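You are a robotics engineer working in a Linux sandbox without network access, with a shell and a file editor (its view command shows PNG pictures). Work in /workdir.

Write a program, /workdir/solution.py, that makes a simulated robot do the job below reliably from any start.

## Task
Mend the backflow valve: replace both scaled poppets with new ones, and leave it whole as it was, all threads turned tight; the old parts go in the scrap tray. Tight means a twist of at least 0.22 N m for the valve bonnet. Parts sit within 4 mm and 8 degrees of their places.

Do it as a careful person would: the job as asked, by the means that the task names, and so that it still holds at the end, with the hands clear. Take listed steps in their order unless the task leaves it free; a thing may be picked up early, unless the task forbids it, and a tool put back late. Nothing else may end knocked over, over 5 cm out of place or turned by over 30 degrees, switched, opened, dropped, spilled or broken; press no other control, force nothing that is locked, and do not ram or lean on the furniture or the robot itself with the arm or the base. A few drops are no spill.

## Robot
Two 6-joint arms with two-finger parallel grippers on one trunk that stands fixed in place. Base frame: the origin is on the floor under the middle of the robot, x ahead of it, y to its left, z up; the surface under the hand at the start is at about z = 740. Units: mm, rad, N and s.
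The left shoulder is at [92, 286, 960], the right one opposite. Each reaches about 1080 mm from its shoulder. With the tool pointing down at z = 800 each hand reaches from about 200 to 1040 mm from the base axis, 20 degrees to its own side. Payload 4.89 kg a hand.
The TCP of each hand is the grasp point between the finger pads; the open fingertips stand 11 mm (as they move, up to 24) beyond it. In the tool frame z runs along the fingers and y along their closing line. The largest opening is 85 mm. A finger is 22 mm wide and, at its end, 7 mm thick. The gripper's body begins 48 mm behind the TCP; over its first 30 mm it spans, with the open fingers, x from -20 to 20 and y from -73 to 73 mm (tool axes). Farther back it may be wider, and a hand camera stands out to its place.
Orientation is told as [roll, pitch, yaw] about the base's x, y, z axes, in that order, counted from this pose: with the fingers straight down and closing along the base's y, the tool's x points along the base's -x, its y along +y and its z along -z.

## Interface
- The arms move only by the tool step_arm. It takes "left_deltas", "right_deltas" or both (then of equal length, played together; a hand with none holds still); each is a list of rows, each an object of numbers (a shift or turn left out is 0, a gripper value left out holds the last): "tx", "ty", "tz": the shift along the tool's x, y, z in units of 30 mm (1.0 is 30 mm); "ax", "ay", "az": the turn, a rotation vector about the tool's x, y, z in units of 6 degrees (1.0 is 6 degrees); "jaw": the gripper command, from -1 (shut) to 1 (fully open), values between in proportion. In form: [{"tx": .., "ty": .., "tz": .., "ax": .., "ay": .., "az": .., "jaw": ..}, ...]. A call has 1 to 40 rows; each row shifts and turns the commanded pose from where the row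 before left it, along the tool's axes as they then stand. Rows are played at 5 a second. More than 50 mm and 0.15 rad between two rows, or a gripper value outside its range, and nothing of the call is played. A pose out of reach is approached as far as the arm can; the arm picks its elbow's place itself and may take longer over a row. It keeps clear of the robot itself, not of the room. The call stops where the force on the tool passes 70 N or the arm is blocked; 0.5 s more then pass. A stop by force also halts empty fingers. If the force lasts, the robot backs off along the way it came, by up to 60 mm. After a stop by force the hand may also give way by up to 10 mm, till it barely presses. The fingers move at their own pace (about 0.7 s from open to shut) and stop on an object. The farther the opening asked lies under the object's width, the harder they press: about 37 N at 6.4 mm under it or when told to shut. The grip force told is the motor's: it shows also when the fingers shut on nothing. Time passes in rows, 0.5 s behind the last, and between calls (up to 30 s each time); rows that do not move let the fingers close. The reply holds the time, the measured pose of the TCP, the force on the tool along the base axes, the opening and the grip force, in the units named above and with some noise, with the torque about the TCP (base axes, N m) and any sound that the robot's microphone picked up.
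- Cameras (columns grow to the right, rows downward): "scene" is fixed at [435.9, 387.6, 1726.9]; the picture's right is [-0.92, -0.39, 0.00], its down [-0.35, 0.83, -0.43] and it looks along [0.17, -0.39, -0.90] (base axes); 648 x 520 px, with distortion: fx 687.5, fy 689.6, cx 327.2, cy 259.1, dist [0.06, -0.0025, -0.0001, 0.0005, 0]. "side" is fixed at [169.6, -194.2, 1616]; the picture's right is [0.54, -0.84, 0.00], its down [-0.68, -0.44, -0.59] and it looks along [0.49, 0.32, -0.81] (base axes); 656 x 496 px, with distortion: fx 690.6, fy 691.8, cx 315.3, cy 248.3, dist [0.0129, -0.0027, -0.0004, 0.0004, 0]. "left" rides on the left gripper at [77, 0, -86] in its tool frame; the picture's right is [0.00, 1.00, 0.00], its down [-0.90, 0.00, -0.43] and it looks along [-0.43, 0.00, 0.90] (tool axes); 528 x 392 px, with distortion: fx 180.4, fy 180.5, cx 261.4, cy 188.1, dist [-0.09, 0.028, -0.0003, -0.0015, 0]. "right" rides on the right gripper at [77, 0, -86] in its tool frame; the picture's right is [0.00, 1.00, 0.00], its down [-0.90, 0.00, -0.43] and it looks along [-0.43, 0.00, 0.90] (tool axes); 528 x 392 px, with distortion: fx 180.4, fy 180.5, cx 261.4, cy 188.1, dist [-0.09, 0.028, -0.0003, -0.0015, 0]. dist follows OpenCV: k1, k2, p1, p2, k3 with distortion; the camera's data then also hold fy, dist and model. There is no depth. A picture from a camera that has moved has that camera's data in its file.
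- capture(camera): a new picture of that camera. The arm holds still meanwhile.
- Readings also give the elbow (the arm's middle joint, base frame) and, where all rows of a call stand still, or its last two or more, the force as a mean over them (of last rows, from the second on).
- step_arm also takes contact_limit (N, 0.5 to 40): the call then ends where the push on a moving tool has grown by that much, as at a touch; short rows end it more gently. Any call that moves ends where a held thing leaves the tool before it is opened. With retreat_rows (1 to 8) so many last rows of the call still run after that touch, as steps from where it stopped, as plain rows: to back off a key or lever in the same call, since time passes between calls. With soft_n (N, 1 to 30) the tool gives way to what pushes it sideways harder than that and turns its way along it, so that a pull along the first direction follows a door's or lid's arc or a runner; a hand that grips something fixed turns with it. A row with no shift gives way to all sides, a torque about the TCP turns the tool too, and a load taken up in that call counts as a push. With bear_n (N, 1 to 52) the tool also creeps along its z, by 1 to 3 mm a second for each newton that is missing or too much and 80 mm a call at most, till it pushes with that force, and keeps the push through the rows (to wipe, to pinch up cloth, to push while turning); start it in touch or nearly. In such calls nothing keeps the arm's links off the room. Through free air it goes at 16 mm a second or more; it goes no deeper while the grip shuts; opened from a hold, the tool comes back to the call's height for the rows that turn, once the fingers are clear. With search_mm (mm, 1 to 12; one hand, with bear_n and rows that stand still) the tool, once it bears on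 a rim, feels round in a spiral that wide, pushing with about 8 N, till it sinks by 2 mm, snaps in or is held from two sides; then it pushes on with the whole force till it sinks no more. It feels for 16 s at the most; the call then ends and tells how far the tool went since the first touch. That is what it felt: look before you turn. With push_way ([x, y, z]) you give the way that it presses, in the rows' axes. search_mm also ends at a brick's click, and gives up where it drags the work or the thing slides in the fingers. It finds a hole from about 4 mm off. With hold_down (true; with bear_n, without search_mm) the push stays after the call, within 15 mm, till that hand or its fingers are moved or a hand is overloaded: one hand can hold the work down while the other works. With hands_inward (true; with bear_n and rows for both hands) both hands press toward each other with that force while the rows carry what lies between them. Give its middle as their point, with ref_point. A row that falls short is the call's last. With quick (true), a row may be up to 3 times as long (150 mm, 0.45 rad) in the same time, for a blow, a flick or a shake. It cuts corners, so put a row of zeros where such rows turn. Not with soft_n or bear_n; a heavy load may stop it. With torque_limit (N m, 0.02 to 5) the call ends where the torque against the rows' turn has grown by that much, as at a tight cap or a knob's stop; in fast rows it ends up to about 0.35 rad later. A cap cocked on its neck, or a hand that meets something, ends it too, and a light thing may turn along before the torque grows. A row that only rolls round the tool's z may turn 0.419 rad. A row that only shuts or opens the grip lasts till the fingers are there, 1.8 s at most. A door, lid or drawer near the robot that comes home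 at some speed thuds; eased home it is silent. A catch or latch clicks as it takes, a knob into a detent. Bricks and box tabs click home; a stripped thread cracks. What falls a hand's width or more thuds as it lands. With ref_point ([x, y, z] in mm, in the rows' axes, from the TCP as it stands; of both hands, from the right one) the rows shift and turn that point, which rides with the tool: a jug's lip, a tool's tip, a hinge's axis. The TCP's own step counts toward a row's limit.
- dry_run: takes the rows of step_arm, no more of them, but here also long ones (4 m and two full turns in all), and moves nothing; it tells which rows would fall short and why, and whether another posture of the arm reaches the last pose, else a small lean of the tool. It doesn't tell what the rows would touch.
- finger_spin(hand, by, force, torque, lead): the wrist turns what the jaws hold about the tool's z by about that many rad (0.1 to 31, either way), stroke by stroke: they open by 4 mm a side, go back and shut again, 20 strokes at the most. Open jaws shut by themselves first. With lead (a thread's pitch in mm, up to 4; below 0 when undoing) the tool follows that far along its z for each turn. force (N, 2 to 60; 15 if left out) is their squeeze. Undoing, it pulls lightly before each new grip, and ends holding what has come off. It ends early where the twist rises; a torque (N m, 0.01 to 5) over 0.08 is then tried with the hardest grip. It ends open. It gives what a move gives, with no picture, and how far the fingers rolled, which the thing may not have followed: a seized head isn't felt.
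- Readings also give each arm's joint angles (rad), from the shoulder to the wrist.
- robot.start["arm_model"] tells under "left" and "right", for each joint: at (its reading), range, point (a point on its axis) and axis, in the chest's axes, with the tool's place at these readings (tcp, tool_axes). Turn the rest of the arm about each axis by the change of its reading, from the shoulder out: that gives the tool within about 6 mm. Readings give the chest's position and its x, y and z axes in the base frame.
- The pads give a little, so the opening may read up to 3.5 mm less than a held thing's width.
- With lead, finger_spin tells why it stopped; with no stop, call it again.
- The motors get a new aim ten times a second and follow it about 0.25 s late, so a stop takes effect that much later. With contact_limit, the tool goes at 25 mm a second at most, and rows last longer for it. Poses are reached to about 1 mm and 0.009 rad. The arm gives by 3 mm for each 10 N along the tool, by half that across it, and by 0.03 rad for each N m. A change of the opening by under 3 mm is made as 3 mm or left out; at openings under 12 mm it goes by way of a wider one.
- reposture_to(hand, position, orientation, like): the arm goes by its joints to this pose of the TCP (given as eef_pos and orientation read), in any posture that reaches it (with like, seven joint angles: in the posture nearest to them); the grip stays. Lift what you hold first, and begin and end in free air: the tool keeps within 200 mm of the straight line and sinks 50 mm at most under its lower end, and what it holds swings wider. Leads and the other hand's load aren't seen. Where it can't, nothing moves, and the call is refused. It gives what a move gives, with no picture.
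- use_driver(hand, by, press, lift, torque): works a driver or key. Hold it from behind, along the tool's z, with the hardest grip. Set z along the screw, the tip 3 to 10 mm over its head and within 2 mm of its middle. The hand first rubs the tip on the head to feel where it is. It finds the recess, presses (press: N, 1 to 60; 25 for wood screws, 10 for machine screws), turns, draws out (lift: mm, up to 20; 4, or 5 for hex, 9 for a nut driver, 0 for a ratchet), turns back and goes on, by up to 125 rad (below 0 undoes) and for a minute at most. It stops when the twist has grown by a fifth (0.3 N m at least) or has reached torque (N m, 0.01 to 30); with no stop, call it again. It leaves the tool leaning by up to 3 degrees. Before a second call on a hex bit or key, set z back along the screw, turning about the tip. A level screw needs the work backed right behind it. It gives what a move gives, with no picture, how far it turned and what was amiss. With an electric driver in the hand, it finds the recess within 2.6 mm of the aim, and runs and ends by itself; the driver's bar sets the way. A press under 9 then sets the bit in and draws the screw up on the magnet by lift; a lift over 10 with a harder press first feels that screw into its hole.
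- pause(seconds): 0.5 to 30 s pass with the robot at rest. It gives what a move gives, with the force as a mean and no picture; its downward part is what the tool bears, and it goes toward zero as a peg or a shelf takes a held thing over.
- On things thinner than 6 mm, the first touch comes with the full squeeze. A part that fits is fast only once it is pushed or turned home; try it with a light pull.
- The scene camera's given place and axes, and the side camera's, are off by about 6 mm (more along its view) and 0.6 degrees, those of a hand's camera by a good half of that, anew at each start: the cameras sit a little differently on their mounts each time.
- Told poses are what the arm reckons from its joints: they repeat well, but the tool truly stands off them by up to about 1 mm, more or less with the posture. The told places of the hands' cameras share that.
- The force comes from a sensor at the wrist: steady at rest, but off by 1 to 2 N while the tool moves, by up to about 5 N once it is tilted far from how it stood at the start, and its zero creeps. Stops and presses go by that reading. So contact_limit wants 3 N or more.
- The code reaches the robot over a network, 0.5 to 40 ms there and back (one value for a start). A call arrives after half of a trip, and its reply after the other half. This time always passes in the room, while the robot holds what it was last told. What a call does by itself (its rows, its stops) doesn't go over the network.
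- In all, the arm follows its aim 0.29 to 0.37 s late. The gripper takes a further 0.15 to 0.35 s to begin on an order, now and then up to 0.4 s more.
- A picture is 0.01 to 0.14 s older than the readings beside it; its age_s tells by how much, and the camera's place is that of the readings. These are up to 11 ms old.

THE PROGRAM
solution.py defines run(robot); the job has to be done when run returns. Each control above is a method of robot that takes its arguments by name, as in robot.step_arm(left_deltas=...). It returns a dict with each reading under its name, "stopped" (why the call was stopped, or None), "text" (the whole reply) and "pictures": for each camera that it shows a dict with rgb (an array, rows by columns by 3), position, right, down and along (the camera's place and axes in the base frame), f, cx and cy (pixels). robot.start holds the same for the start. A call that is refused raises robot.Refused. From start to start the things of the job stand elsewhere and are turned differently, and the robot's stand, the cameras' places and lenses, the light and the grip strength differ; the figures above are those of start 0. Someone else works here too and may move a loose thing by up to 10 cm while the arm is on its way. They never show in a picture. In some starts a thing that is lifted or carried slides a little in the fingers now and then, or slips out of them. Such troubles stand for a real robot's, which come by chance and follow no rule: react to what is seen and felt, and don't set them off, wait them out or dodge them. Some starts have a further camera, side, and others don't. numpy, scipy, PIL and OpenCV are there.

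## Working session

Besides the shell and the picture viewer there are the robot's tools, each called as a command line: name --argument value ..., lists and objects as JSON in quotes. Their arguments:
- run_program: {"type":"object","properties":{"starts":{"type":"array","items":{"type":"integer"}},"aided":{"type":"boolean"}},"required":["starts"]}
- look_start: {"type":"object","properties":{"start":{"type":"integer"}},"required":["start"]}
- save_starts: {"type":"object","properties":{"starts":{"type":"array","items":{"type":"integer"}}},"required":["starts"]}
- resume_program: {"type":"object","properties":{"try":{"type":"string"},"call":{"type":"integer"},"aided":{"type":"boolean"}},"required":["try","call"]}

Start 0 reads:
clock: 0.0
left_eef_pos: [524.8, 394.1, 1045.5]
left_orientation: [0.0, 0.0, 0.003]
left_contact_force: [-0.2, 0.0, 0.1]
left_torque: [0.0, -0.02, 0.0]
left_grip_width: 85.1
left_grasp_force: 0.1
left_joint angles: [-0.237, -0.08, 0.0, 1.899, 1.819, 1.571, -0.234]
left_elbow: [28.0, 405.1, 1384.0]
right_eef_pos: [554.5, -80.2, 1110.8]
right_orientation: [-0.002, 0.002, 0.0]
right_contact_force: [0.3, 0.0, 0.1]
right_torque: [0.0, 0.05, 0.01]
right_grip_width: 85.1
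right_grasp_force: 0.0
right_joint angles: [0.377, 0.223, 0.0, 1.401, 1.623, 1.571, 0.377]
right_elbow: [145.0, -379.1, 1374.0]
chest position: [-0.0, 0.3, 959.9]
chest axes: [[1.0, 0.0, 0.0], [0.0, 1.0, 0.0], [0.0, 0.0, 1.0]]
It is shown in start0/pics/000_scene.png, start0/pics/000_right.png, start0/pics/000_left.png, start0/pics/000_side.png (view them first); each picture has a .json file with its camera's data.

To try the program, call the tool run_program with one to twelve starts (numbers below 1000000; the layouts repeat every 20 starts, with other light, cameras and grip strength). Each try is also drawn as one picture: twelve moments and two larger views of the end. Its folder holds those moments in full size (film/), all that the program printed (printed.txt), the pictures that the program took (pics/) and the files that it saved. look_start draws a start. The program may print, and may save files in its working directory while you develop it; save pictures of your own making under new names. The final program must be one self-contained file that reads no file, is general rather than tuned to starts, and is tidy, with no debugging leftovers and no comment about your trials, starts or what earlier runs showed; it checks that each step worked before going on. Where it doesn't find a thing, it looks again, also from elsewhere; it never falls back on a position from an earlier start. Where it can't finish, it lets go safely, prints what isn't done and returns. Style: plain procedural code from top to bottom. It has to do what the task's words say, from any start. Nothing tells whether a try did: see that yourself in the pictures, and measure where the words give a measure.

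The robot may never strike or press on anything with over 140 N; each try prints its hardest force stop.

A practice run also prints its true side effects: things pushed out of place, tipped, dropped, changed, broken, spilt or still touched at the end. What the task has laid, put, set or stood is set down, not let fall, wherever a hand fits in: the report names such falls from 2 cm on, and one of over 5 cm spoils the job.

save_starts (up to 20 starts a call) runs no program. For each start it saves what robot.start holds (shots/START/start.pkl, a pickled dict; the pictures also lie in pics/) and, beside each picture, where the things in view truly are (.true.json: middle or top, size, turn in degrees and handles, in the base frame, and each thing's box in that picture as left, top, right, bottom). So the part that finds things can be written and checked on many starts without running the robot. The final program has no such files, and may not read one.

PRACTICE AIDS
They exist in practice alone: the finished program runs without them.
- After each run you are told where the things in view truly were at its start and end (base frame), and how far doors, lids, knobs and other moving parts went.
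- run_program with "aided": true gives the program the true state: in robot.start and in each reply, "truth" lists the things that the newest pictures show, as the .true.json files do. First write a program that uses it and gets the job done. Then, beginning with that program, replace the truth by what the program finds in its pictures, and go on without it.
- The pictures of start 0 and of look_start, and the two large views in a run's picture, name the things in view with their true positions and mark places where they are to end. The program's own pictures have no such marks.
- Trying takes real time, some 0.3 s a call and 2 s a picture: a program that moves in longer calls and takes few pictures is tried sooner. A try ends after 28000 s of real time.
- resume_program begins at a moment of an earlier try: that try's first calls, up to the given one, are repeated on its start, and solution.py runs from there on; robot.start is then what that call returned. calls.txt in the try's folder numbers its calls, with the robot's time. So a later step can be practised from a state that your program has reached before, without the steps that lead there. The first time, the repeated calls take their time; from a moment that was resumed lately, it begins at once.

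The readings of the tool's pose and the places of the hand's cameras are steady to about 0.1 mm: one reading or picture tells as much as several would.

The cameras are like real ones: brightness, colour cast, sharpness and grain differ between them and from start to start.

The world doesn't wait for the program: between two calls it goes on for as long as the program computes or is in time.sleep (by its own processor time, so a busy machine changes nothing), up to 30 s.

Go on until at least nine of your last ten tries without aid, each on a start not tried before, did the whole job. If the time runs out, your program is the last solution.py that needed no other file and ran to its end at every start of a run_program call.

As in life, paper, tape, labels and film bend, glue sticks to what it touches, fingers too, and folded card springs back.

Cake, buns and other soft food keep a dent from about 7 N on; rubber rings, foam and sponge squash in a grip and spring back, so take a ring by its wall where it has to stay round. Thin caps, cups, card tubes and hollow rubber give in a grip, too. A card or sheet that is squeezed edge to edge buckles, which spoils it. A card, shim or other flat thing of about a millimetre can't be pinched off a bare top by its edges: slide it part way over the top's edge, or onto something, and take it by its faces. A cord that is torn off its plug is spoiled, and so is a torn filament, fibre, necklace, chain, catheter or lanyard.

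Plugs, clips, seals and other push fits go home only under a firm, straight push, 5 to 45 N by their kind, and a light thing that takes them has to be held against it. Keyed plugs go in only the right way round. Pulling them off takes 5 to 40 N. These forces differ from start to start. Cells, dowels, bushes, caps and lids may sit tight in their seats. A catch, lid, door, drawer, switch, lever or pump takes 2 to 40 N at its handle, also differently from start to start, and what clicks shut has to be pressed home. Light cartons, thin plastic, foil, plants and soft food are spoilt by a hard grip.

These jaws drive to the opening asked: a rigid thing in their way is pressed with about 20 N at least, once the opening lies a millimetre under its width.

```bash
cd /workdir; ls -laR . | head -60; for f in start0/pics/*.json; do echo $f; cat $f; echo; done; nproc; free -g
```

```text
.:
total 16
drwxr-xr-x  4 agent agent 4096 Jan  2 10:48 .
drwxr-xr-x 22 root  root  4096 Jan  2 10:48 ..
drwxr-xr-x  2 agent agent 4096 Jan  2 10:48 pics
drwxr-xr-x  3 agent agent 4096 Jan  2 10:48 start0

./pics:
total 8
drwxr-xr-x 2 agent agent 4096 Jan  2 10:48 .
drwxr-xr-x 4 agent agent 4096 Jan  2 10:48 ..

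./start0:
total 12
drwxr-xr-x 3 agent agent 4096 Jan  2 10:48 .
drwxr-xr-x 4 agent agent 4096 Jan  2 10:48 ..
drwxr-xr-x 2 agent agent 4096 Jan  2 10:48 pics

./start0/pics:
total 1412
drwxr-xr-x 2 agent agent   4096 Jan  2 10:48 .
drwxr-xr-x 3 agent agent   4096 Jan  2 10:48 ..
-rw-r--r-- 1 agent agent    271 Jan  1  1970 000_left.json
-rw-r--r-- 1 agent agent 283612 Jan  1  1970 000_left.png
-rw-r--r-- 1 agent agent    271 Jan  1  1970 000_right.json
-rw-r--r-- 1 agent agent 263290 Jan  1  1970 000_right.png
-rw-r--r-- 1 agent agent    274 Jan  1  1970 000_scene.json
-rw-r--r-- 1 agent agent 415994 Jan  1  1970 000_scene.png
-rw-r--r-- 1 agent agent    273 Jan  1  1970 000_side.json
-rw-r--r-- 1 agent agent 449877 Jan  1  1970 000_side.png
start0/pics/000_left.json
{"position": [447.8, 393.8, 1132.3], "right": [-0.0036, 1.0, -0.0004], "down": [0.9023, 0.0034, 0.4312], "along": [0.4312, 0.0013, -0.9023], "f": 180.4, "cx": 261.4, "cy": 188.1, "fy": 180.5, "dist": [-0.09, 0.028, -0.0003, -0.0015, 0], "model": "radial", "age_s": 0.038}
start0/pics/000_right.json
{"position": [478.0, -79.2, 1196.9], "right": [-0.0008, 1.0, -0.001], "down": [0.9033, 0.0012, 0.4289], "along": [0.4289, -0.0006, -0.9033], "f": 180.4, "cx": 261.4, "cy": 188.1, "fy": 180.5, "dist": [-0.09, 0.028, -0.0003, -0.0015, 0], "model": "radial", "age_s": 0.035}
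start0/pics/000_scene.json
{"position": [435.9, 387.6, 1726.9], "right": [-0.9211, -0.3893, 0.0], "down": [-0.3518, 0.8323, -0.4284], "along": [0.1668, -0.3946, -0.9036], "f": 687.5, "cx": 327.2, "cy": 259.1, "fy": 689.6, "dist": [0.06, -0.0025, -0.0001, 0.0005, 0], "model": "radial", "age_s": 0.035}
start0/pics/000_side.json
{"position": [169.6, -194.2, 1616.0], "right": [0.54, -0.8416, 0.0], "down": [-0.6823, -0.4378, -0.5855], "along": [0.4928, 0.3162, -0.8106], "f": 690.6, "cx": 315.3, "cy": 248.3, "fy": 691.8, "dist": [0.0129, -0.0027, -0.0004, 0.0004, 0], "model": "radial", "age_s": 0.03}
2
               total        used        free      shared  buff/cache   available
Mem:               3           0           3           0           0           3
Swap:              0           0           0
```

View /workdir/start0/pics/000_scene.png

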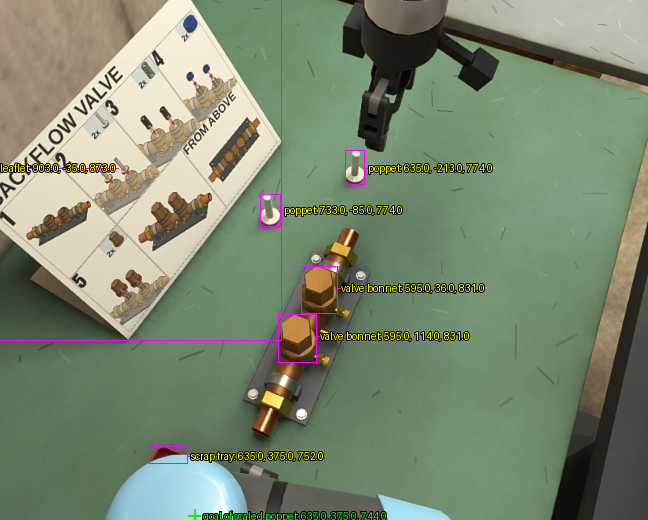

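View /workdir/start0/pics/000_side.png

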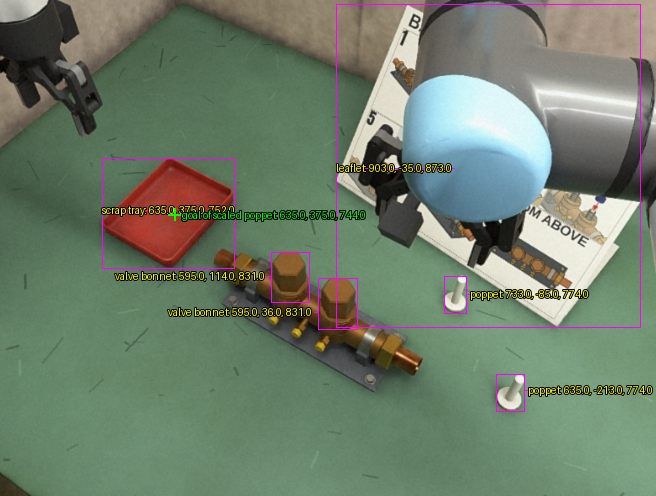

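View /workdir/start0/pics/000_left.png

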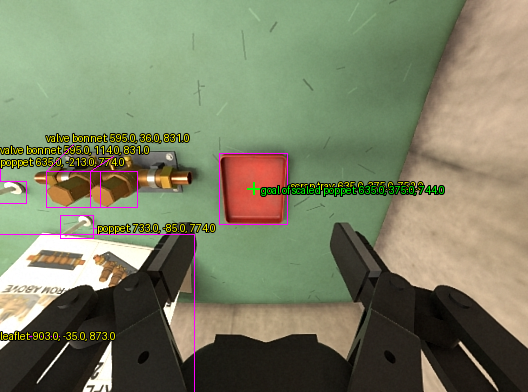

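View /workdir/start0/pics/000_right.png

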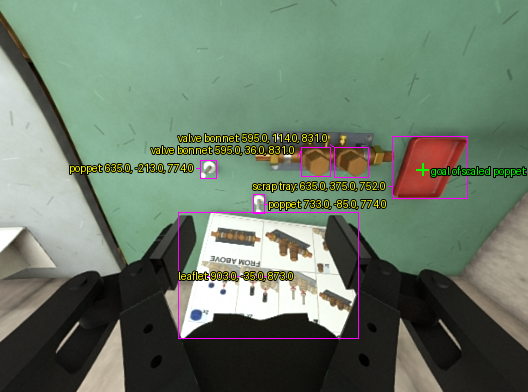

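save_starts --starts '[0,1,2,3,4,5,6,7,8,9,10,11,12,13,14,15,16,17,18,19]'

```text
shots/0: start.pkl, pics/000_scene.true.json, pics/000_right.true.json, pics/000_left.true.json, pics/000_side.true.json
shots/1: start.pkl, pics/000_scene.true.json, pics/000_right.true.json, pics/000_left.true.json, pics/000_side.true.json
shots/2: start.pkl, pics/000_scene.true.json, pics/000_right.true.json, pics/000_left.true.json, pics/000_side.true.json
shots/3: start.pkl, pics/000_scene.true.json, pics/000_right.true.json, pics/000_left.true.json, pics/000_side.true.json
shots/4: start.pkl, pics/000_scene.true.json, pics/000_right.true.json, pics/000_left.true.json, pics/000_side.true.json
shots/5: start.pkl, pics/000_scene.true.json, pics/000_right.true.json, pics/000_left.true.json, pics/000_side.true.json
shots/6: start.pkl, pics/000_scene.true.json, pics/000_right.true.json, pics/000_left.true.json, pics/000_side.true.json
shots/7: start.pkl, pics/000_scene.true.json, pics/000_right.true.json, pics/000_left.true.json, pics/000_side.true.json
shots/8: start.pkl, pics/000_scene.true.json, pics/000_right.true.json, pics/000_left.true.json, pics/000_side.true.json
shots/9: start.pkl, pics/000_scene.true.json, pics/000_right.true.json, pics/000_left.true.json, pics/000_side.true.json
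shots/10: start.pkl, pics/000_scene.true.json, pics/000_right.true.json, pics/000_left.true.json, pics/000_side.true.json
shots/11: start.pkl, pics/000_scene.true.json, pics/000_right.true.json, pics/000_left.true.json, pics/000_side.true.json
shots/12: start.pkl, pics/000_scene.true.json, pics/000_right.true.json, pics/000_left.true.json, pics/000_side.true.json
shots/13: start.pkl, pics/000_scene.true.json, pics/000_right.true.json, pics/000_left.true.json, pics/000_side.true.json
shots/14: start.pkl, pics/000_scene.true.json, pics/000_right.true.json, pics/000_left.true.json, pics/000_side.true.json
shots/15: start.pkl, pics/000_scene.true.json, pics/000_right.true.json, pics/000_left.true.json, pics/000_side.true.json
shots/16: start.pkl, pics/000_scene.true.json, pics/000_right.true.json, pics/000_left.true.json, pics/000_side.true.json
shots/17: start.pkl, pics/000_scene.true.json, pics/000_right.true.json, pics/000_left.true.json, pics/000_side.true.json
shots/18: start.pkl, pics/000_scene.true.json, pics/000_right.true.json, pics/000_left.true.json, pics/000_side.true.json
shots/19: start.pkl, pics/000_scene.true.json, pics/000_right.true.json, pics/000_left.true.json, pics/000_side.true.json
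```

```bash
cd /workdir; ls shots/0 shots/0/pics; python3 -c "
import pickle,json
s=pickle.load(open('shots/0/start.pkl','rb'))
for k,v in s.items():
    if k=='pictures':
        for c,p in v.items(): print(c,{a:(b.shape if hasattr(b,'shape') and a=='rgb' else b) for a,b in p.items()})
    else: print(k,v)
"; cat shots/0/pics/000_scene.true.json; python3 -V; python3 -c "import cv2,scipy,numpy;print(cv2.__version__,scipy.__version__,numpy.__version__)"; pip list 2>/dev/null
```

```text
shots/0:
pics
start.pkl

shots/0/pics:
000_left.json
000_left.png
000_left.true.json
000_right.json
000_right.png
000_right.true.json
000_scene.json
000_scene.png
000_scene.true.json
000_side.json
000_side.png
000_side.true.json
stopped None
text clock: 0.0
left_eef_pos: [524.8, 394.1, 1045.5]
left_orientation: [0.0, 0.0, 0.003]
left_contact_force: [-0.2, 0.0, 0.1]
left_torque: [0.0, -0.02, 0.0]
left_grip_width: 85.1
left_grasp_force: 0.1
left_joint angles: [-0.237, -0.08, 0.0, 1.899, 1.819, 1.571, -0.234]
left_elbow: [28.0, 405.1, 1384.0]
right_eef_pos: [554.5, -80.2, 1110.8]
right_orientation: [-0.002, 0.002, 0.0]
right_contact_force: [0.3, 0.0, 0.1]
right_torque: [0.0, 0.05, 0.01]
right_grip_width: 85.1
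right_grasp_force: 0.0
right_joint angles: [0.377, 0.223, 0.0, 1.401, 1.623, 1.571, 0.377]
right_elbow: [145.0, -379.1, 1374.0]
chest position: [-0.0, 0.3, 959.9]
chest axes: [[1.0, 0.0, 0.0], [0.0, 1.0, 0.0], [0.0, 0.0, 1.0]]
clock 0.0
left_eef_pos [524.8, 394.1, 1045.5]
left_orientation [0.0, 0.0, 0.003]
left_contact_force [-0.2, 0.0, 0.1]
left_torque [0.0, -0.02, 0.0]
left_grip_width 85.1
left_grasp_force 0.1
left_joint angles [-0.237, -0.08, 0.0, 1.899, 1.819, 1.571, -0.234]
left_elbow [28.0, 405.1, 1384.0]
right_eef_pos [554.5, -80.2, 1110.8]
right_orientation [-0.002, 0.002, 0.0]
right_contact_force [0.3, 0.0, 0.1]
right_torque [0.0, 0.05, 0.01]
right_grip_width 85.1
right_grasp_force 0.0
right_joint angles [0.377, 0.223, 0.0, 1.401, 1.623, 1.571, 0.377]
right_elbow [145.0, -379.1, 1374.0]
chest position [-0.0, 0.3, 959.9]
chest axes [[1.0, 0.0, 0.0], [0.0, 1.0, 0.0], [0.0, 0.0, 1.0]]
scene {'position': array([ 435.9,  387.6, 1726.9]), 'right': array([-0.9211, -0.3893,  0.    ]), 'down': array([-0.3518,  0.8323, -0.4284]), 'along': array([ 0.1668, -0.3946, -0.9036]), 'f': 687.5, 'cx': 327.2, 'cy': 259.1, 'fy': 689.6, 'dist': array([ 0.06  , -0.0025, -0.0001,  0.0005,  0.    ]), 'model': 'radial', 'age_s': 0.035, 'rgb': (520, 648, 3)}
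right {'position': array([ 478. ,  -79.2, 1196.9]), 'right': array([-8.e-04,  1.e+00, -1.e-03]), 'down': array([0.9033, 0.0012, 0.4289]), 'along': array([ 4.289e-01, -6.000e-04, -9.033e-01]), 'f': 180.4, 'cx': 261.4, 'cy': 188.1, 'fy': 180.5, 'dist': array([-0.09  ,  0.028 , -0.0003, -0.0015,  0.    ]), 'model': 'radial', 'age_s': 0.035, 'rgb': (392, 528, 3)}
left {'position': array([ 447.8,  393.8, 1132.3]), 'right': array([-3.6e-03,  1.0e+00, -4.0e-04]), 'down': array([0.9023, 0.0034, 0.4312]), 'along': array([ 0.4312,  0.0013, -0.9023]), 'f': 180.4, 'cx': 261.4, 'cy': 188.1, 'fy': 180.5, 'dist': array([-0.09  ,  0.028 , -0.0003, -0.0015,  0.    ]), 'model': 'radial', 'age_s': 0.038, 'rgb': (392, 528, 3)}
side {'position': array([ 169.6, -194.2, 1616. ]), 'right': array([ 0.54  , -0.8416,  0.    ]), 'down': array([-0.6823, -0.4378, -0.5855]), 'along': array([ 0.4928,  0.3162, -0.8106]), 'f': 690.6, 'cx': 315.3, 'cy': 248.3, 'fy': 691.8, 'dist': array([ 0.0129, -0.0027, -0.0004,  0.0004,  0.    ]), 'model': 'radial', 'age_s': 0.03, 'rgb': (496, 656, 3)}
arm_model {'left': {'at': [-0.23667, -0.08063, 0.00017, 1.89909, 1.81863, 1.57045, -0.23335], 'range': [[-2.96706, 2.96706], [-1.65806, 1.95477], [0.0, 0.0], [0.03491, 2.86234], [-1.15192, 4.76475], [-2.96706, 2.96706], [-3.05433, 3.05433]], 'point': [[60.0, 420.0, 0.0], [92.3, 285.8, 0.0], [92.3, 285.8, 0.0], [28.4, 405.2, 423.6], [397.8, 494.2, 327.5], [427.6, 370.8, 327.5], [524.8, 394.2, 227.5]], 'axis': [[0.0, 0.0, -1.0], [-0.2344, 0.9721, 0.0], [0.0, 0.0, 0.0], [-0.2344, 0.9721, 0.0], [0.2344, -0.9721, 0.0], [0.9721, 0.2344, 0.0002], [-0.0002, 0.0003, 1.0]], 'slides': [False, False, False, False, False, False, False], 'tcp': [524.9, 394.2, 85.5], 'tool_axes': [[-1.0, -0.0032, -0.0002], [-0.0032, 1.0, -0.0003], [0.0002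, -0.0003, -1.0]]}, 'right': {'at': [0.37717, 0.2234, 0.0, 1.40202, 1.62281, 1.57097, 0.37717], 'range': [[-2.96706, 2.96706], [-1.65806, 1.95477], [0.0, 0.0], [0.03491, 2.86234], [-1.15192, 4.76475], [-2.96706, 2.96706], [-3.05433, 3.05433]], 'point': [[60.0, -420.0, 0.0], [9.2, -291.7, 0.0], [9.2, -291.7, 0.0], [144.9, -378.8, 414.4], [508.8, -234.6, 393.1], [462.1, -116.6, 393.1], [554.8, -79.8, 292.8]], 'axis': [[0.0, 0.0, 1.0], [-0.3684, 0.9297, 0.0], [0.0, 0.0, 0.0], [-0.3684, 0.9297, 0.0], [0.3684, -0.9297, 0.0], [-0.9297, -0.3684, 0.0025], [-0.0023, -0.001, -1.0]], 'slides': [False, False, False, False, False, False, False], 'tcp': [554.5, -80.0, 150.8], 'tool_axes': [[-1.0, -0.0001, 0.0023], [-0.0001, 1.0, -0.001], [-0.0023, -0.001, -1.0]]}}
{"time_s": 0.0, "things": [{"name": "poppet", "centre": [733.0, -85.0, 774.0], "size": [32.0, 32.0, 68.0], "yaw": 117.0, "tilt": 0, "foot_top_z": [740.0, 808.0], "box": [260, 194, 280, 226]}, {"name": "poppet", "centre": [635.0, -213.0, 774.0], "size": [32.0, 32.0, 68.0], "yaw": 69.0, "tilt": 0, "foot_top_z": [740.0, 808.0], "box": [345, 150, 364, 184]}, {"name": "valve bonnet", "centre": [595.0, 114.0, 831.0], "size": [53.0, 53.0, 58.0], "yaw": -90.0, "tilt": 0, "foot_top_z": [802.0, 860.0], "box": [278, 314, 316, 362]}, {"name": "valve bonnet", "centre": [595.0, 36.0, 831.0], "size": [53.0, 53.0, 58.0], "yaw": -90.0, "tilt": 0, "foot_top_z": [802.0, 860.0], "box": [301, 266, 337, 313]}, {"name": "scrap", "top": [635.0, 375.0, 744.0], "size": [134.0, 164.0], "yaw": -90.0}, {"name": "scrap tray", "centre": [635.0, 375.0, 752.0], "size": [140.0, 170.0, 25.0], "yaw": -90.0, "tilt": 0, "foot_top_z": [740.0, 765.0], "box": [149, 446, 187, 463]}, {"name": "leaflet", "centre": [903.0, -35.0, 873.0], "size": [420.0, 193.0, 265.0],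 "yaw": -99.0, "tilt": 0, "foot_top_z": [740.0, 1005.0], "box": [-4, -8, 281, 340]}]}Python 3.13.15
4.12.0 1.16.1 2.3.5
```

```bash
cd /workdir; python3 -c "
import pickle,json,glob
for i in range(20):
    s=pickle.load(open(f'shots/{i}/start.pkl','rb'))
    print('==',i,list(s['pictures']),s['left_eef_pos'],s['right_eef_pos'],s['left_orientation'],s['right_orientation'], s['chest position'] if 'chest position' in s else '')
    seen={}
    for f in glob.glob(f'shots/{i}/pics/*.true.json'):
        t=json.load(open(f))
        for o in (t if isinstance(t,list) else t['things']):
            o=dict(o); o.pop('box',None)
            seen[json.dumps(o)]=1
    for k in sorted(seen): print('   ',k)
"
```

```text
== 0 ['scene', 'right', 'left', 'side'] [524.8, 394.1, 1045.5] [554.5, -80.2, 1110.8] [0.0, 0.0, 0.003] [-0.002, 0.002, 0.0] [-0.0, 0.3, 959.9]
    {"name": "leaflet", "centre": [903.0, -35.0, 873.0], "size": [420.0, 193.0, 265.0], "yaw": -99.0, "tilt": 0, "foot_top_z": [740.0, 1005.0]}
    {"name": "poppet", "centre": [635.0, -213.0, 774.0], "size": [32.0, 32.0, 68.0], "yaw": 69.0, "tilt": 0, "foot_top_z": [740.0, 808.0]}
    {"name": "poppet", "centre": [733.0, -85.0, 774.0], "size": [32.0, 32.0, 68.0], "yaw": 117.0, "tilt": 0, "foot_top_z": [740.0, 808.0]}
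    {"name": "scrap tray", "centre": [635.0, 375.0, 752.0], "size": [140.0, 170.0, 25.0], "yaw": -90.0, "tilt": 0, "foot_top_z": [740.0, 765.0]}
    {"name": "scrap", "top": [635.0, 375.0, 744.0], "size": [134.0, 164.0], "yaw": -90.0}
    {"name": "valve bonnet", "centre": [595.0, 114.0, 831.0], "size": [53.0, 53.0, 58.0], "yaw": -90.0, "tilt": 0, "foot_top_z": [802.0, 860.0]}
    {"name": "valve bonnet", "centre": [595.0, 36.0, 831.0], "size": [53.0, 53.0, 58.0], "yaw": -90.0, "tilt": 0, "foot_top_z": [802.0, 860.0]}
== 1 ['scene', 'right', 'left', 'side'] [603.8, 261.2, 1144.0] [607.4, -376.3, 1045.6] [0.0, 0.0, 0.001] [-0.003, -0.002, 0.0] [0.0, 0.1, 960.1]
    {"name": "poppet", "centre": [505.0, -109.0, 774.0], "size": [32.0, 32.0, 68.0], "yaw": 5.0, "tilt": 0, "foot_top_z": [740.0, 808.0]}
    {"name": "poppet", "centre": [776.0, -416.0, 774.0], "size": [32.0, 32.0, 68.0], "yaw": 166.0, "tilt": 0, "foot_top_z": [740.0, 808.0]}
    {"name": "scrap tray", "centre": [635.0, 225.0, 752.0], "size": [140.0, 170.0, 25.0], "yaw": -90.0, "tilt": 0, "foot_top_z": [740.0, 765.0]}
    {"name": "scrap", "top": [635.0, 225.0, 744.0], "size": [134.0, 164.0], "yaw": -90.0}
    {"name": "valve bonnet", "centre": [595.0, -114.0, 831.0], "size": [53.0, 53.0, 58.0], "yaw": -90.0, "tilt": 0, "foot_top_z": [802.0, 860.0]}
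    {"name": "valve bonnet", "centre": [595.0, -36.0, 831.0], "size": [53.0, 53.0, 58.0], "yaw": -90.0, "tilt": 0, "foot_top_z": [802.0, 860.0]}
== 2 ['scene', 'right', 'left', 'side'] [652.8, 305.9, 1063.3] [546.0, -248.1, 1039.5] [0.0, 0.0, 0.0] [-0.001, 0.0, 0.0] [-0.0, 0.1, 960.2]
    {"name": "poppet", "centre": [533.0, -177.0, 774.0], "size": [32.0, 32.0, 68.0], "yaw": 153.0, "tilt": 0, "foot_top_z": [740.0, 808.0]}
    {"name": "poppet", "centre": [625.0, -188.0, 774.0], "size": [32.0, 32.0, 68.0], "yaw": -70.0, "tilt": 0, "foot_top_z": [740.0, 808.0]}
    {"name": "scrap tray", "centre": [735.0, 325.0, 752.0], "size": [140.0, 170.0, 25.0], "yaw": -90.0, "tilt": 0, "foot_top_z": [740.0, 765.0]}
    {"name": "scrap", "top": [735.0, 325.0, 744.0], "size": [134.0, 164.0], "yaw": -90.0}
    {"name": "valve bonnet", "centre": [695.0, -14.0, 831.0], "size": [53.0, 53.0, 58.0], "yaw": -90.0, "tilt": 0, "foot_top_z": [802.0, 860.0]}
    {"name": "valve bonnet", "centre": [695.0, 64.0, 831.0], "size": [53.0, 53.0, 58.0], "yaw": -90.0, "tilt": 0, "foot_top_z": [802.0, 860.0]}
== 3 ['scene', 'right', 'left', 'side'] [532.3, 174.6, 1080.7] [500.2, -252.8, 1114.4] [0.0, 0.0, 0.0] [0.0, 0.002, 0.0] [-0.1, 0.1, 959.9]
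    {"name": "poppet", "centre": [636.0, -297.0, 774.0], "size": [32.0, 32.0, 68.0], "yaw": -94.0, "tilt": 0, "foot_top_z": [740.0, 808.0]}
    {"name": "poppet", "centre": [760.0, -284.0, 774.0], "size": [32.0, 32.0, 68.0], "yaw": 120.0, "tilt": 0, "foot_top_z": [740.0, 808.0]}
    {"name": "scrap tray", "centre": [735.0, 275.0, 752.0], "size": [140.0, 170.0, 25.0], "yaw": -90.0, "tilt": 0, "foot_top_z": [740.0, 765.0]}
    {"name": "scrap", "top": [735.0, 275.0, 744.0], "size": [134.0, 164.0], "yaw": -90.0}
    {"name": "valve bonnet", "centre": [695.0, -64.0, 831.0], "size": [53.0, 53.0, 58.0], "yaw": -90.0, "tilt": 0, "foot_top_z": [802.0, 860.0]}
    {"name": "valve bonnet", "centre": [695.0, 14.0, 831.0], "size": [53.0, 53.0, 58.0], "yaw": -90.0, "tilt": 0, "foot_top_z": [802.0, 860.0]}
== 4 ['scene', 'right', 'left', 'side'] [645.0, 352.6, 1060.3] [680.8, -294.9, 1053.4] [0.0, 0.0, 0.0] [0.0, 0.0, 0.002] [0.1, -0.0, 960.1]
    {"name": "leaflet", "centre": [970.0, -73.0, 873.0], "size": [420.0, 193.0, 265.0], "yaw": -88.0, "tilt": 0, "foot_top_z": [740.0, 1005.0]}
    {"name": "poppet", "centre": [459.0, -249.0, 774.0], "size": [32.0, 32.0, 68.0], "yaw": -117.0, "tilt": 0, "foot_top_z": [740.0, 808.0]}
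    {"name": "poppet", "centre": [603.0, -262.0, 774.0], "size": [32.0, 32.0, 68.0], "yaw": -78.0, "tilt": 0, "foot_top_z": [740.0, 808.0]}
    {"name": "scrap tray", "centre": [635.0, 325.0, 752.0], "size": [140.0, 170.0, 25.0], "yaw": -90.0, "tilt": 0, "foot_top_z": [740.0, 765.0]}
    {"name": "scrap", "top": [635.0, 325.0, 744.0], "size": [134.0, 164.0], "yaw": -90.0}
    {"name": "valve bonnet", "centre": [595.0, -14.0, 831.0], "size": [53.0, 53.0, 58.0], "yaw": -90.0, "tilt": 0, "foot_top_z": [802.0, 860.0]}
    {"name": "valve bonnet", "centre": [595.0, 64.0, 831.0], "size": [53.0, 53.0, 58.0], "yaw": -90.0, "tilt": 0, "foot_top_z": [802.0, 860.0]}
== 5 ['scene', 'right', 'left', 'side'] [525.3, 195.5, 1138.9] [531.1, -347.6, 1134.4] [0.0, 0.0, 0.0] [-0.002, -0.002, 0.0] [0.0, -0.1, 959.9]
    {"name": "poppet", "centre": [619.0, -363.0, 774.0], "size": [32.0, 32.0, 68.0], "yaw": 18.0, "tilt": 0, "foot_top_z": [740.0, 808.0]}
    {"name": "poppet", "centre": [800.0, -28.0, 774.0], "size": [32.0, 32.0, 68.0], "yaw": -87.0, "tilt": 0, "foot_top_z": [740.0, 808.0]}
    {"name": "scrap tray", "centre": [735.0, 225.0, 752.0], "size": [140.0, 170.0, 25.0], "yaw": -90.0, "tilt": 0, "foot_top_z": [740.0, 765.0]}
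    {"name": "scrap", "top": [735.0, 225.0, 744.0], "size": [134.0, 164.0], "yaw": -90.0}
    {"name": "valve bonnet", "centre": [695.0, -114.0, 831.0], "size": [53.0, 53.0, 58.0], "yaw": -90.0, "tilt": 0, "foot_top_z": [802.0, 860.0]}
    {"name": "valve bonnet", "centre": [695.0, -36.0, 831.0], "size": [53.0, 53.0, 58.0], "yaw": -90.0, "tilt": 0, "foot_top_z": [802.0, 860.0]}
== 6 ['scene', 'right', 'left', 'side'] [544.3, 346.4, 1125.6] [550.8, -104.6, 1078.5] [0.0, 0.0, 0.0] [0.0, 0.0, 0.0] [0.0, 0.1, 960.1]
    {"name": "poppet", "centre": [549.0, -12.0, 774.0], "size": [32.0, 32.0, 68.0], "yaw": -145.0, "tilt": 0, "foot_top_z": [740.0, 808.0]}
    {"name": "poppet", "centre": [688.0, -206.0, 774.0], "size": [32.0, 32.0, 68.0], "yaw": 38.0, "tilt": 0, "foot_top_z": [740.0, 808.0]}
    {"name": "scrap tray", "centre": [735.0, 375.0, 752.0], "size": [140.0, 170.0, 25.0], "yaw": -90.0, "tilt": 0, "foot_top_z": [740.0, 765.0]}
    {"name": "scrap", "top": [735.0, 375.0, 744.0], "size": [134.0, 164.0], "yaw": -90.0}
    {"name": "valve bonnet", "centre": [695.0, 114.0, 831.0], "size": [53.0, 53.0, 58.0], "yaw": -90.0, "tilt": 0, "foot_top_z": [802.0, 860.0]}
    {"name": "valve bonnet", "centre": [695.0, 36.0, 831.0], "size": [53.0, 53.0, 58.0], "yaw": -90.0, "tilt": 0, "foot_top_z": [802.0, 860.0]}
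== 7 ['scene', 'right', 'left', 'side'] [599.0, 277.1, 1041.3] [515.8, -219.8, 1078.0] [0.0, 0.0, 0.0] [0.0, -0.001, 0.0] [-0.0, -0.0, 959.9]
    {"name": "leaflet", "centre": [906.0, 83.0, 873.0], "size": [420.0, 193.0, 265.0], "yaw": -89.0, "tilt": 0, "foot_top_z": [740.0, 1005.0]}
    {"name": "poppet", "centre": [492.0, -213.0, 774.0], "size": [32.0, 32.0, 68.0], "yaw": 124.0, "tilt": 0, "foot_top_z": [740.0, 808.0]}
    {"name": "poppet", "centre": [747.0, -88.0, 774.0], "size": [32.0, 32.0, 68.0], "yaw": 88.0, "tilt": 0, "foot_top_z": [740.0, 808.0]}
    {"name": "scrap tray", "centre": [635.0, 275.0, 752.0], "size": [140.0, 170.0, 25.0], "yaw": -90.0, "tilt": 0, "foot_top_z": [740.0, 765.0]}
    {"name": "scrap", "top": [635.0, 275.0, 744.0], "size": [134.0, 164.0], "yaw": -90.0}
    {"name": "valve bonnet", "centre": [595.0, -64.0, 831.0], "size": [53.0, 53.0, 58.0], "yaw": -90.0, "tilt": 0, "foot_top_z": [802.0, 860.0]}
    {"name": "valve bonnet", "centre": [595.0, 14.0, 831.0], "size": [53.0, 53.0, 58.0], "yaw": -90.0, "tilt": 0, "foot_top_z": [802.0, 860.0]}
== 8 ['scene', 'right', 'left', 'side'] [517.9, 214.9, 1073.4] [508.4, -235.5, 1109.1] [0.0, 0.0, 0.0] [0.0, 0.0, 0.0] [-0.1, 0.0, 960.0]
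    {"name": "poppet", "centre": [390.0, -152.0, 774.0], "size": [32.0, 32.0, 68.0], "yaw": -143.0, "tilt": 0, "foot_top_z": [740.0, 808.0]}
    {"name": "poppet", "centre": [773.0, -138.0, 774.0], "size": [32.0, 32.0, 68.0], "yaw": -164.0, "tilt": 0, "foot_top_z": [740.0, 808.0]}
    {"name": "scrap tray", "centre": [635.0, 225.0, 752.0], "size": [140.0, 170.0, 25.0], "yaw": -90.0, "tilt": 0, "foot_top_z": [740.0, 765.0]}
    {"name": "scrap", "top": [635.0, 225.0, 744.0], "size": [134.0, 164.0], "yaw": -90.0}
    {"name": "valve bonnet", "centre": [595.0, -114.0, 831.0], "size": [53.0, 53.0, 58.0], "yaw": -90.0, "tilt": 0, "foot_top_z": [802.0, 860.0]}
    {"name": "valve bonnet", "centre": [595.0, -36.0, 831.0], "size": [53.0, 53.0, 58.0], "yaw": -90.0, "tilt": 0, "foot_top_z": [802.0, 860.0]}
== 9 ['scene', 'right', 'left', 'side'] [536.6, 414.2, 1122.6] [542.1, -142.2, 1140.0] [0.002, -0.002, -0.002] [0.0, 0.0, 0.0] [-0.2, -0.0, 959.9]
    {"name": "poppet", "centre": [749.0, 112.0, 774.0], "size": [32.0, 32.0, 68.0], "yaw": -154.0, "tilt": 0, "foot_top_z": [740.0, 808.0]}
    {"name": "poppet", "centre": [754.0, -41.0, 774.0], "size": [32.0, 32.0, 68.0], "yaw": -81.0, "tilt": 0, "foot_top_z": [740.0, 808.0]}
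    {"name": "scrap tray", "centre": [685.0, 375.0, 752.0], "size": [140.0, 170.0, 25.0], "yaw": -90.0, "tilt": 0, "foot_top_z": [740.0, 765.0]}
    {"name": "scrap", "top": [685.0, 375.0, 744.0], "size": [134.0, 164.0], "yaw": -90.0}
    {"name": "valve bonnet", "centre": [645.0, 114.0, 831.0], "size": [53.0, 53.0, 58.0], "yaw": -90.0, "tilt": 0, "foot_top_z": [802.0, 860.0]}
    {"name": "valve bonnet", "centre": [645.0, 36.0, 831.0], "size": [53.0, 53.0, 58.0], "yaw": -90.0, "tilt": 0, "foot_top_z": [802.0, 860.0]}
== 10 ['scene', 'right', 'left', 'side'] [543.4, 269.5, 1135.0] [513.7, -224.8, 1111.1] [0.0, -0.002, 0.0] [0.0, 0.0, 0.0] [0.0, -0.1, 960.0]
    {"name": "poppet", "centre": [600.0, -377.0, 774.0], "size": [32.0, 32.0, 68.0], "yaw": -142.0, "tilt": 0, "foot_top_z": [740.0, 808.0]}
    {"name": "poppet", "centre": [716.0, -163.0, 774.0], "size": [32.0, 32.0, 68.0], "yaw": -138.0, "tilt": 0, "foot_top_z": [740.0, 808.0]}
    {"name": "scrap tray", "centre": [735.0, 325.0, 752.0], "size": [140.0, 170.0, 25.0], "yaw": -90.0, "tilt": 0, "foot_top_z": [740.0, 765.0]}
    {"name": "scrap", "top": [735.0, 325.0, 744.0], "size": [134.0, 164.0], "yaw": -90.0}
    {"name": "valve bonnet", "centre": [695.0, -14.0, 831.0], "size": [53.0, 53.0, 58.0], "yaw": -90.0, "tilt": 0, "foot_top_z": [802.0, 860.0]}
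    {"name": "valve bonnet", "centre": [695.0, 64.0, 831.0], "size": [53.0, 53.0, 58.0], "yaw": -90.0, "tilt": 0, "foot_top_z": [802.0, 860.0]}
== 11 ['scene', 'right', 'left', 'side'] [668.7, 275.9, 1049.8] [585.9, -255.3, 1121.7] [0.0, 0.0, 0.0] [0.0, 0.0, 0.0] [-0.1, -0.1, 960.0]
    {"name": "leaflet", "centre": [904.0, 94.0, 873.0], "size": [420.0, 193.0, 265.0], "yaw": -88.0, "tilt": 0, "foot_top_z": [740.0, 1005.0]}
    {"name": "poppet", "centre": [603.0, -318.0, 774.0], "size": [32.0, 32.0, 68.0], "yaw": -175.0, "tilt": 0, "foot_top_z": [740.0, 808.0]}
    {"name": "poppet", "centre": [772.0, -172.0, 774.0], "size": [32.0, 32.0, 68.0], "yaw": 141.0, "tilt": 0, "foot_top_z": [740.0, 808.0]}
    {"name": "scrap tray", "centre": [685.0, 275.0, 752.0], "size": [140.0, 170.0, 25.0], "yaw": -90.0, "tilt": 0, "foot_top_z": [740.0, 765.0]}
    {"name": "scrap", "top": [685.0, 275.0, 744.0], "size": [134.0, 164.0], "yaw": -90.0}
    {"name": "valve bonnet", "centre": [645.0, -64.0, 831.0], "size": [53.0, 53.0, 58.0], "yaw": -90.0, "tilt": 0, "foot_top_z": [802.0, 860.0]}
    {"name": "valve bonnet", "centre": [645.0, 14.0, 831.0], "size": [53.0, 53.0, 58.0], "yaw": -90.0, "tilt": 0, "foot_top_z": [802.0, 860.0]}
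== 12 ['scene', 'right', 'left', 'side'] [546.4, 122.2, 1076.9] [587.2, -431.8, 1097.2] [0.0, 0.0, 0.004] [0.002, -0.002, -0.004] [-0.2, 0.2, 959.9]
    {"name": "poppet", "centre": [388.0, -275.0, 774.0], "size": [32.0, 32.0, 68.0], "yaw": -117.0, "tilt": 0, "foot_top_z": [740.0, 808.0]}
    {"name": "poppet", "centre": [621.0, -488.0, 774.0], "size": [32.0, 32.0, 68.0], "yaw": 17.0, "tilt": 0, "foot_top_z": [740.0, 808.0]}
    {"name": "scrap tray", "centre": [635.0, 225.0, 752.0], "size": [140.0, 170.0, 25.0], "yaw": -90.0, "tilt": 0, "foot_top_z": [740.0, 765.0]}
    {"name": "scrap", "top": [635.0, 225.0, 744.0], "size": [134.0, 164.0], "yaw": -90.0}
    {"name": "valve bonnet", "centre": [595.0, -114.0, 831.0], "size": [53.0, 53.0, 58.0], "yaw": -90.0, "tilt": 0, "foot_top_z": [802.0, 860.0]}
    {"name": "valve bonnet", "centre": [595.0, -36.0, 831.0], "size": [53.0, 53.0, 58.0], "yaw": -90.0, "tilt": 0, "foot_top_z": [802.0, 860.0]}
== 13 ['scene', 'right', 'left', 'side'] [570.4, 195.6, 1110.8] [531.4, -178.4, 1123.1] [-0.001, 0.0, 0.0] [0.0, 0.0, 0.0] [0.1, 0.1, 960.1]
    {"name": "poppet", "centre": [553.0, -358.0, 774.0], "size": [32.0, 32.0, 68.0], "yaw": -39.0, "tilt": 0, "foot_top_z": [740.0, 808.0]}
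    {"name": "poppet", "centre": [554.0, -64.0, 774.0], "size": [32.0, 32.0, 68.0], "yaw": 124.0, "tilt": 0, "foot_top_z": [740.0, 808.0]}
    {"name": "scrap tray", "centre": [685.0, 275.0, 752.0], "size": [140.0, 170.0, 25.0], "yaw": -90.0, "tilt": 0, "foot_top_z": [740.0, 765.0]}
    {"name": "scrap", "top": [685.0, 275.0, 744.0], "size": [134.0, 164.0], "yaw": -90.0}
    {"name": "valve bonnet", "centre": [645.0, -64.0, 831.0], "size": [53.0, 53.0, 58.0], "yaw": -90.0, "tilt": 0, "foot_top_z": [802.0, 860.0]}
    {"name": "valve bonnet", "centre": [645.0, 14.0, 831.0], "size": [53.0, 53.0, 58.0], "yaw": -90.0, "tilt": 0, "foot_top_z": [802.0, 860.0]}
== 14 ['scene', 'right', 'left', 'side'] [527.8, 189.3, 1122.0] [622.7, -326.1, 1143.1] [0.0, 0.0, 0.0] [0.0, -0.002, 0.0] [0.0, -0.0, 960.0]
    {"name": "poppet", "centre": [545.0, -123.0, 774.0], "size": [32.0, 32.0, 68.0], "yaw": 150.0, "tilt": 0, "foot_top_z": [740.0, 808.0]}
    {"name": "poppet", "centre": [607.0, -163.0, 774.0], "size": [32.0, 32.0, 68.0], "yaw": 69.0, "tilt": 0, "foot_top_z": [740.0, 808.0]}
    {"name": "scrap tray", "centre": [735.0, 225.0, 752.0], "size": [140.0, 170.0, 25.0], "yaw": -90.0, "tilt": 0, "foot_top_z": [740.0, 765.0]}
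    {"name": "scrap", "top": [735.0, 225.0, 744.0], "size": [134.0, 164.0], "yaw": -90.0}
    {"name": "valve bonnet", "centre": [695.0, -114.0, 831.0], "size": [53.0, 53.0, 58.0], "yaw": -90.0, "tilt": 0, "foot_top_z": [802.0, 860.0]}
    {"name": "valve bonnet", "centre": [695.0, -36.0, 831.0], "size": [53.0, 53.0, 58.0], "yaw": -90.0, "tilt": 0, "foot_top_z": [802.0, 860.0]}
== 15 ['scene', 'right', 'left', 'side'] [563.6, 201.5, 1102.5] [608.9, -305.2, 1142.7] [0.0, 0.0, 0.0] [0.0, 0.002, 0.002] [-0.1, -0.1, 960.0]
    {"name": "leaflet", "centre": [795.0, -108.0, 873.0], "size": [420.0, 193.0, 265.0], "yaw": -103.0, "tilt": 0, "foot_top_z": [740.0, 1005.0]}
    {"name": "poppet", "centre": [484.0, -258.0, 774.0], "size": [32.0, 32.0, 68.0], "yaw": 176.0, "tilt": 0, "foot_top_z": [740.0, 808.0]}
    {"name": "poppet", "centre": [583.0, -357.0, 774.0], "size": [32.0, 32.0, 68.0], "yaw": 108.0, "tilt": 0, "foot_top_z": [740.0, 808.0]}
    {"name": "scrap tray", "centre": [635.0, 225.0, 752.0], "size": [140.0, 170.0, 25.0], "yaw": -90.0, "tilt": 0, "foot_top_z": [740.0, 765.0]}
    {"name": "scrap", "top": [635.0, 225.0, 744.0], "size": [134.0, 164.0], "yaw": -90.0}
    {"name": "valve bonnet", "centre": [595.0, -114.0, 831.0], "size": [53.0, 53.0, 58.0], "yaw": -90.0, "tilt": 0, "foot_top_z": [802.0, 860.0]}
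    {"name": "valve bonnet", "centre": [595.0, -36.0, 831.0], "size": [53.0, 53.0, 58.0], "yaw": -90.0, "tilt": 0, "foot_top_z": [802.0, 860.0]}
== 16 ['scene', 'right', 'left', 'side'] [513.2, 224.8, 1054.6] [593.8, -229.6, 1059.3] [0.0, 0.0, 0.0] [-0.001, 0.0, 0.0] [-0.2, 0.2, 960.2]
    {"name": "poppet", "centre": [626.0, -110.0, 774.0], "size": [32.0, 32.0, 68.0], "yaw": 77.0, "tilt": 0, "foot_top_z": [740.0, 808.0]}
    {"name": "poppet", "centre": [766.0, -305.0, 774.0], "size": [32.0, 32.0, 68.0], "yaw": 79.0, "tilt": 0, "foot_top_z": [740.0, 808.0]}
    {"name": "scrap tray", "centre": [785.0, 225.0, 752.0], "size": [140.0, 170.0, 25.0], "yaw": -90.0, "tilt": 0, "foot_top_z": [740.0, 765.0]}
    {"name": "scrap", "top": [785.0, 225.0, 744.0], "size": [134.0, 164.0], "yaw": -90.0}
    {"name": "valve bonnet", "centre": [745.0, -114.0, 831.0], "size": [53.0, 53.0, 58.0], "yaw": -90.0, "tilt": 0, "foot_top_z": [802.0, 860.0]}
    {"name": "valve bonnet", "centre": [745.0, -36.0, 831.0], "size": [53.0, 53.0, 58.0], "yaw": -90.0, "tilt": 0, "foot_top_z": [802.0, 860.0]}
== 17 ['scene', 'right', 'left', 'side'] [542.8, 136.4, 1069.7] [594.5, -323.7, 1124.7] [-0.002, -0.002, -0.002] [0.0, 0.0, 0.0] [-0.0, 0.0, 960.1]
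    {"name": "poppet", "centre": [512.0, -271.0, 774.0], "size": [32.0, 32.0, 68.0], "yaw": -170.0, "tilt": 0, "foot_top_z": [740.0, 808.0]}
    {"name": "poppet", "centre": [548.0, -170.0, 774.0], "size": [32.0, 32.0, 68.0], "yaw": -52.0, "tilt": 0, "foot_top_z": [740.0, 808.0]}
    {"name": "scrap tray", "centre": [685.0, 225.0, 752.0], "size": [140.0, 170.0, 25.0], "yaw": -90.0, "tilt": 0, "foot_top_z": [740.0, 765.0]}
    {"name": "scrap", "top": [685.0, 225.0, 744.0], "size": [134.0, 164.0], "yaw": -90.0}
    {"name": "valve bonnet", "centre": [645.0, -114.0, 831.0], "size": [53.0, 53.0, 58.0], "yaw": -90.0, "tilt": 0, "foot_top_z": [802.0, 860.0]}
    {"name": "valve bonnet", "centre": [645.0, -36.0, 831.0], "size": [53.0, 53.0, 58.0], "yaw": -90.0, "tilt": 0, "foot_top_z": [802.0, 860.0]}
== 18 ['scene', 'right', 'left', 'side'] [592.1, 294.2, 1125.4] [518.9, -212.1, 1091.3] [-0.002, -0.001, 0.0] [0.0, 0.0, 0.0] [-0.0, 0.2, 959.8]
    {"name": "poppet", "centre": [564.0, -180.0, 774.0], "size": [32.0, 32.0, 68.0], "yaw": -13.0, "tilt": 0, "foot_top_z": [740.0, 808.0]}
    {"name": "poppet", "centre": [665.0, -196.0, 774.0], "size": [32.0, 32.0, 68.0], "yaw": 133.0, "tilt": 0, "foot_top_z": [740.0, 808.0]}
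    {"name": "scrap tray", "centre": [685.0, 275.0, 752.0], "size": [140.0, 170.0, 25.0], "yaw": -90.0, "tilt": 0, "foot_top_z": [740.0, 765.0]}
    {"name": "scrap", "top": [685.0, 275.0, 744.0], "size": [134.0, 164.0], "yaw": -90.0}
    {"name": "valve bonnet", "centre": [645.0, -64.0, 831.0], "size": [53.0, 53.0, 58.0], "yaw": -90.0, "tilt": 0, "foot_top_z": [802.0, 860.0]}
    {"name": "valve bonnet", "centre": [645.0, 14.0, 831.0], "size": [53.0, 53.0, 58.0], "yaw": -90.0, "tilt": 0, "foot_top_z": [802.0, 860.0]}
== 19 ['scene', 'right', 'left', 'side'] [535.1, 165.7, 1061.6] [601.5, -251.8, 1136.3] [-0.002, 0.0, 0.0] [0.0, -0.002, 0.0] [-0.1, -0.1, 960.2]
    {"name": "poppet", "centre": [567.0, -37.0, 774.0], "size": [32.0, 32.0, 68.0], "yaw": -105.0, "tilt": 0, "foot_top_z": [740.0, 808.0]}
    {"name": "poppet", "centre": [604.0, -153.0, 774.0], "size": [32.0, 32.0, 68.0], "yaw": 155.0, "tilt": 0, "foot_top_z": [740.0, 808.0]}
    {"name": "scrap tray", "centre": [735.0, 225.0, 752.0], "size": [140.0, 170.0, 25.0], "yaw": -90.0, "tilt": 0, "foot_top_z": [740.0, 765.0]}
    {"name": "scrap", "top": [735.0, 225.0, 744.0], "size": [134.0, 164.0], "yaw": -90.0}
    {"name": "valve bonnet", "centre": [695.0, -114.0, 831.0], "size": [53.0, 53.0, 58.0], "yaw": -90.0, "tilt": 0, "foot_top_z": [802.0, 860.0]}
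    {"name": "valve bonnet", "centre": [695.0, -36.0, 831.0], "size": [53.0, 53.0, 58.0], "yaw": -90.0, "tilt": 0, "foot_top_z": [802.0, 860.0]}
```

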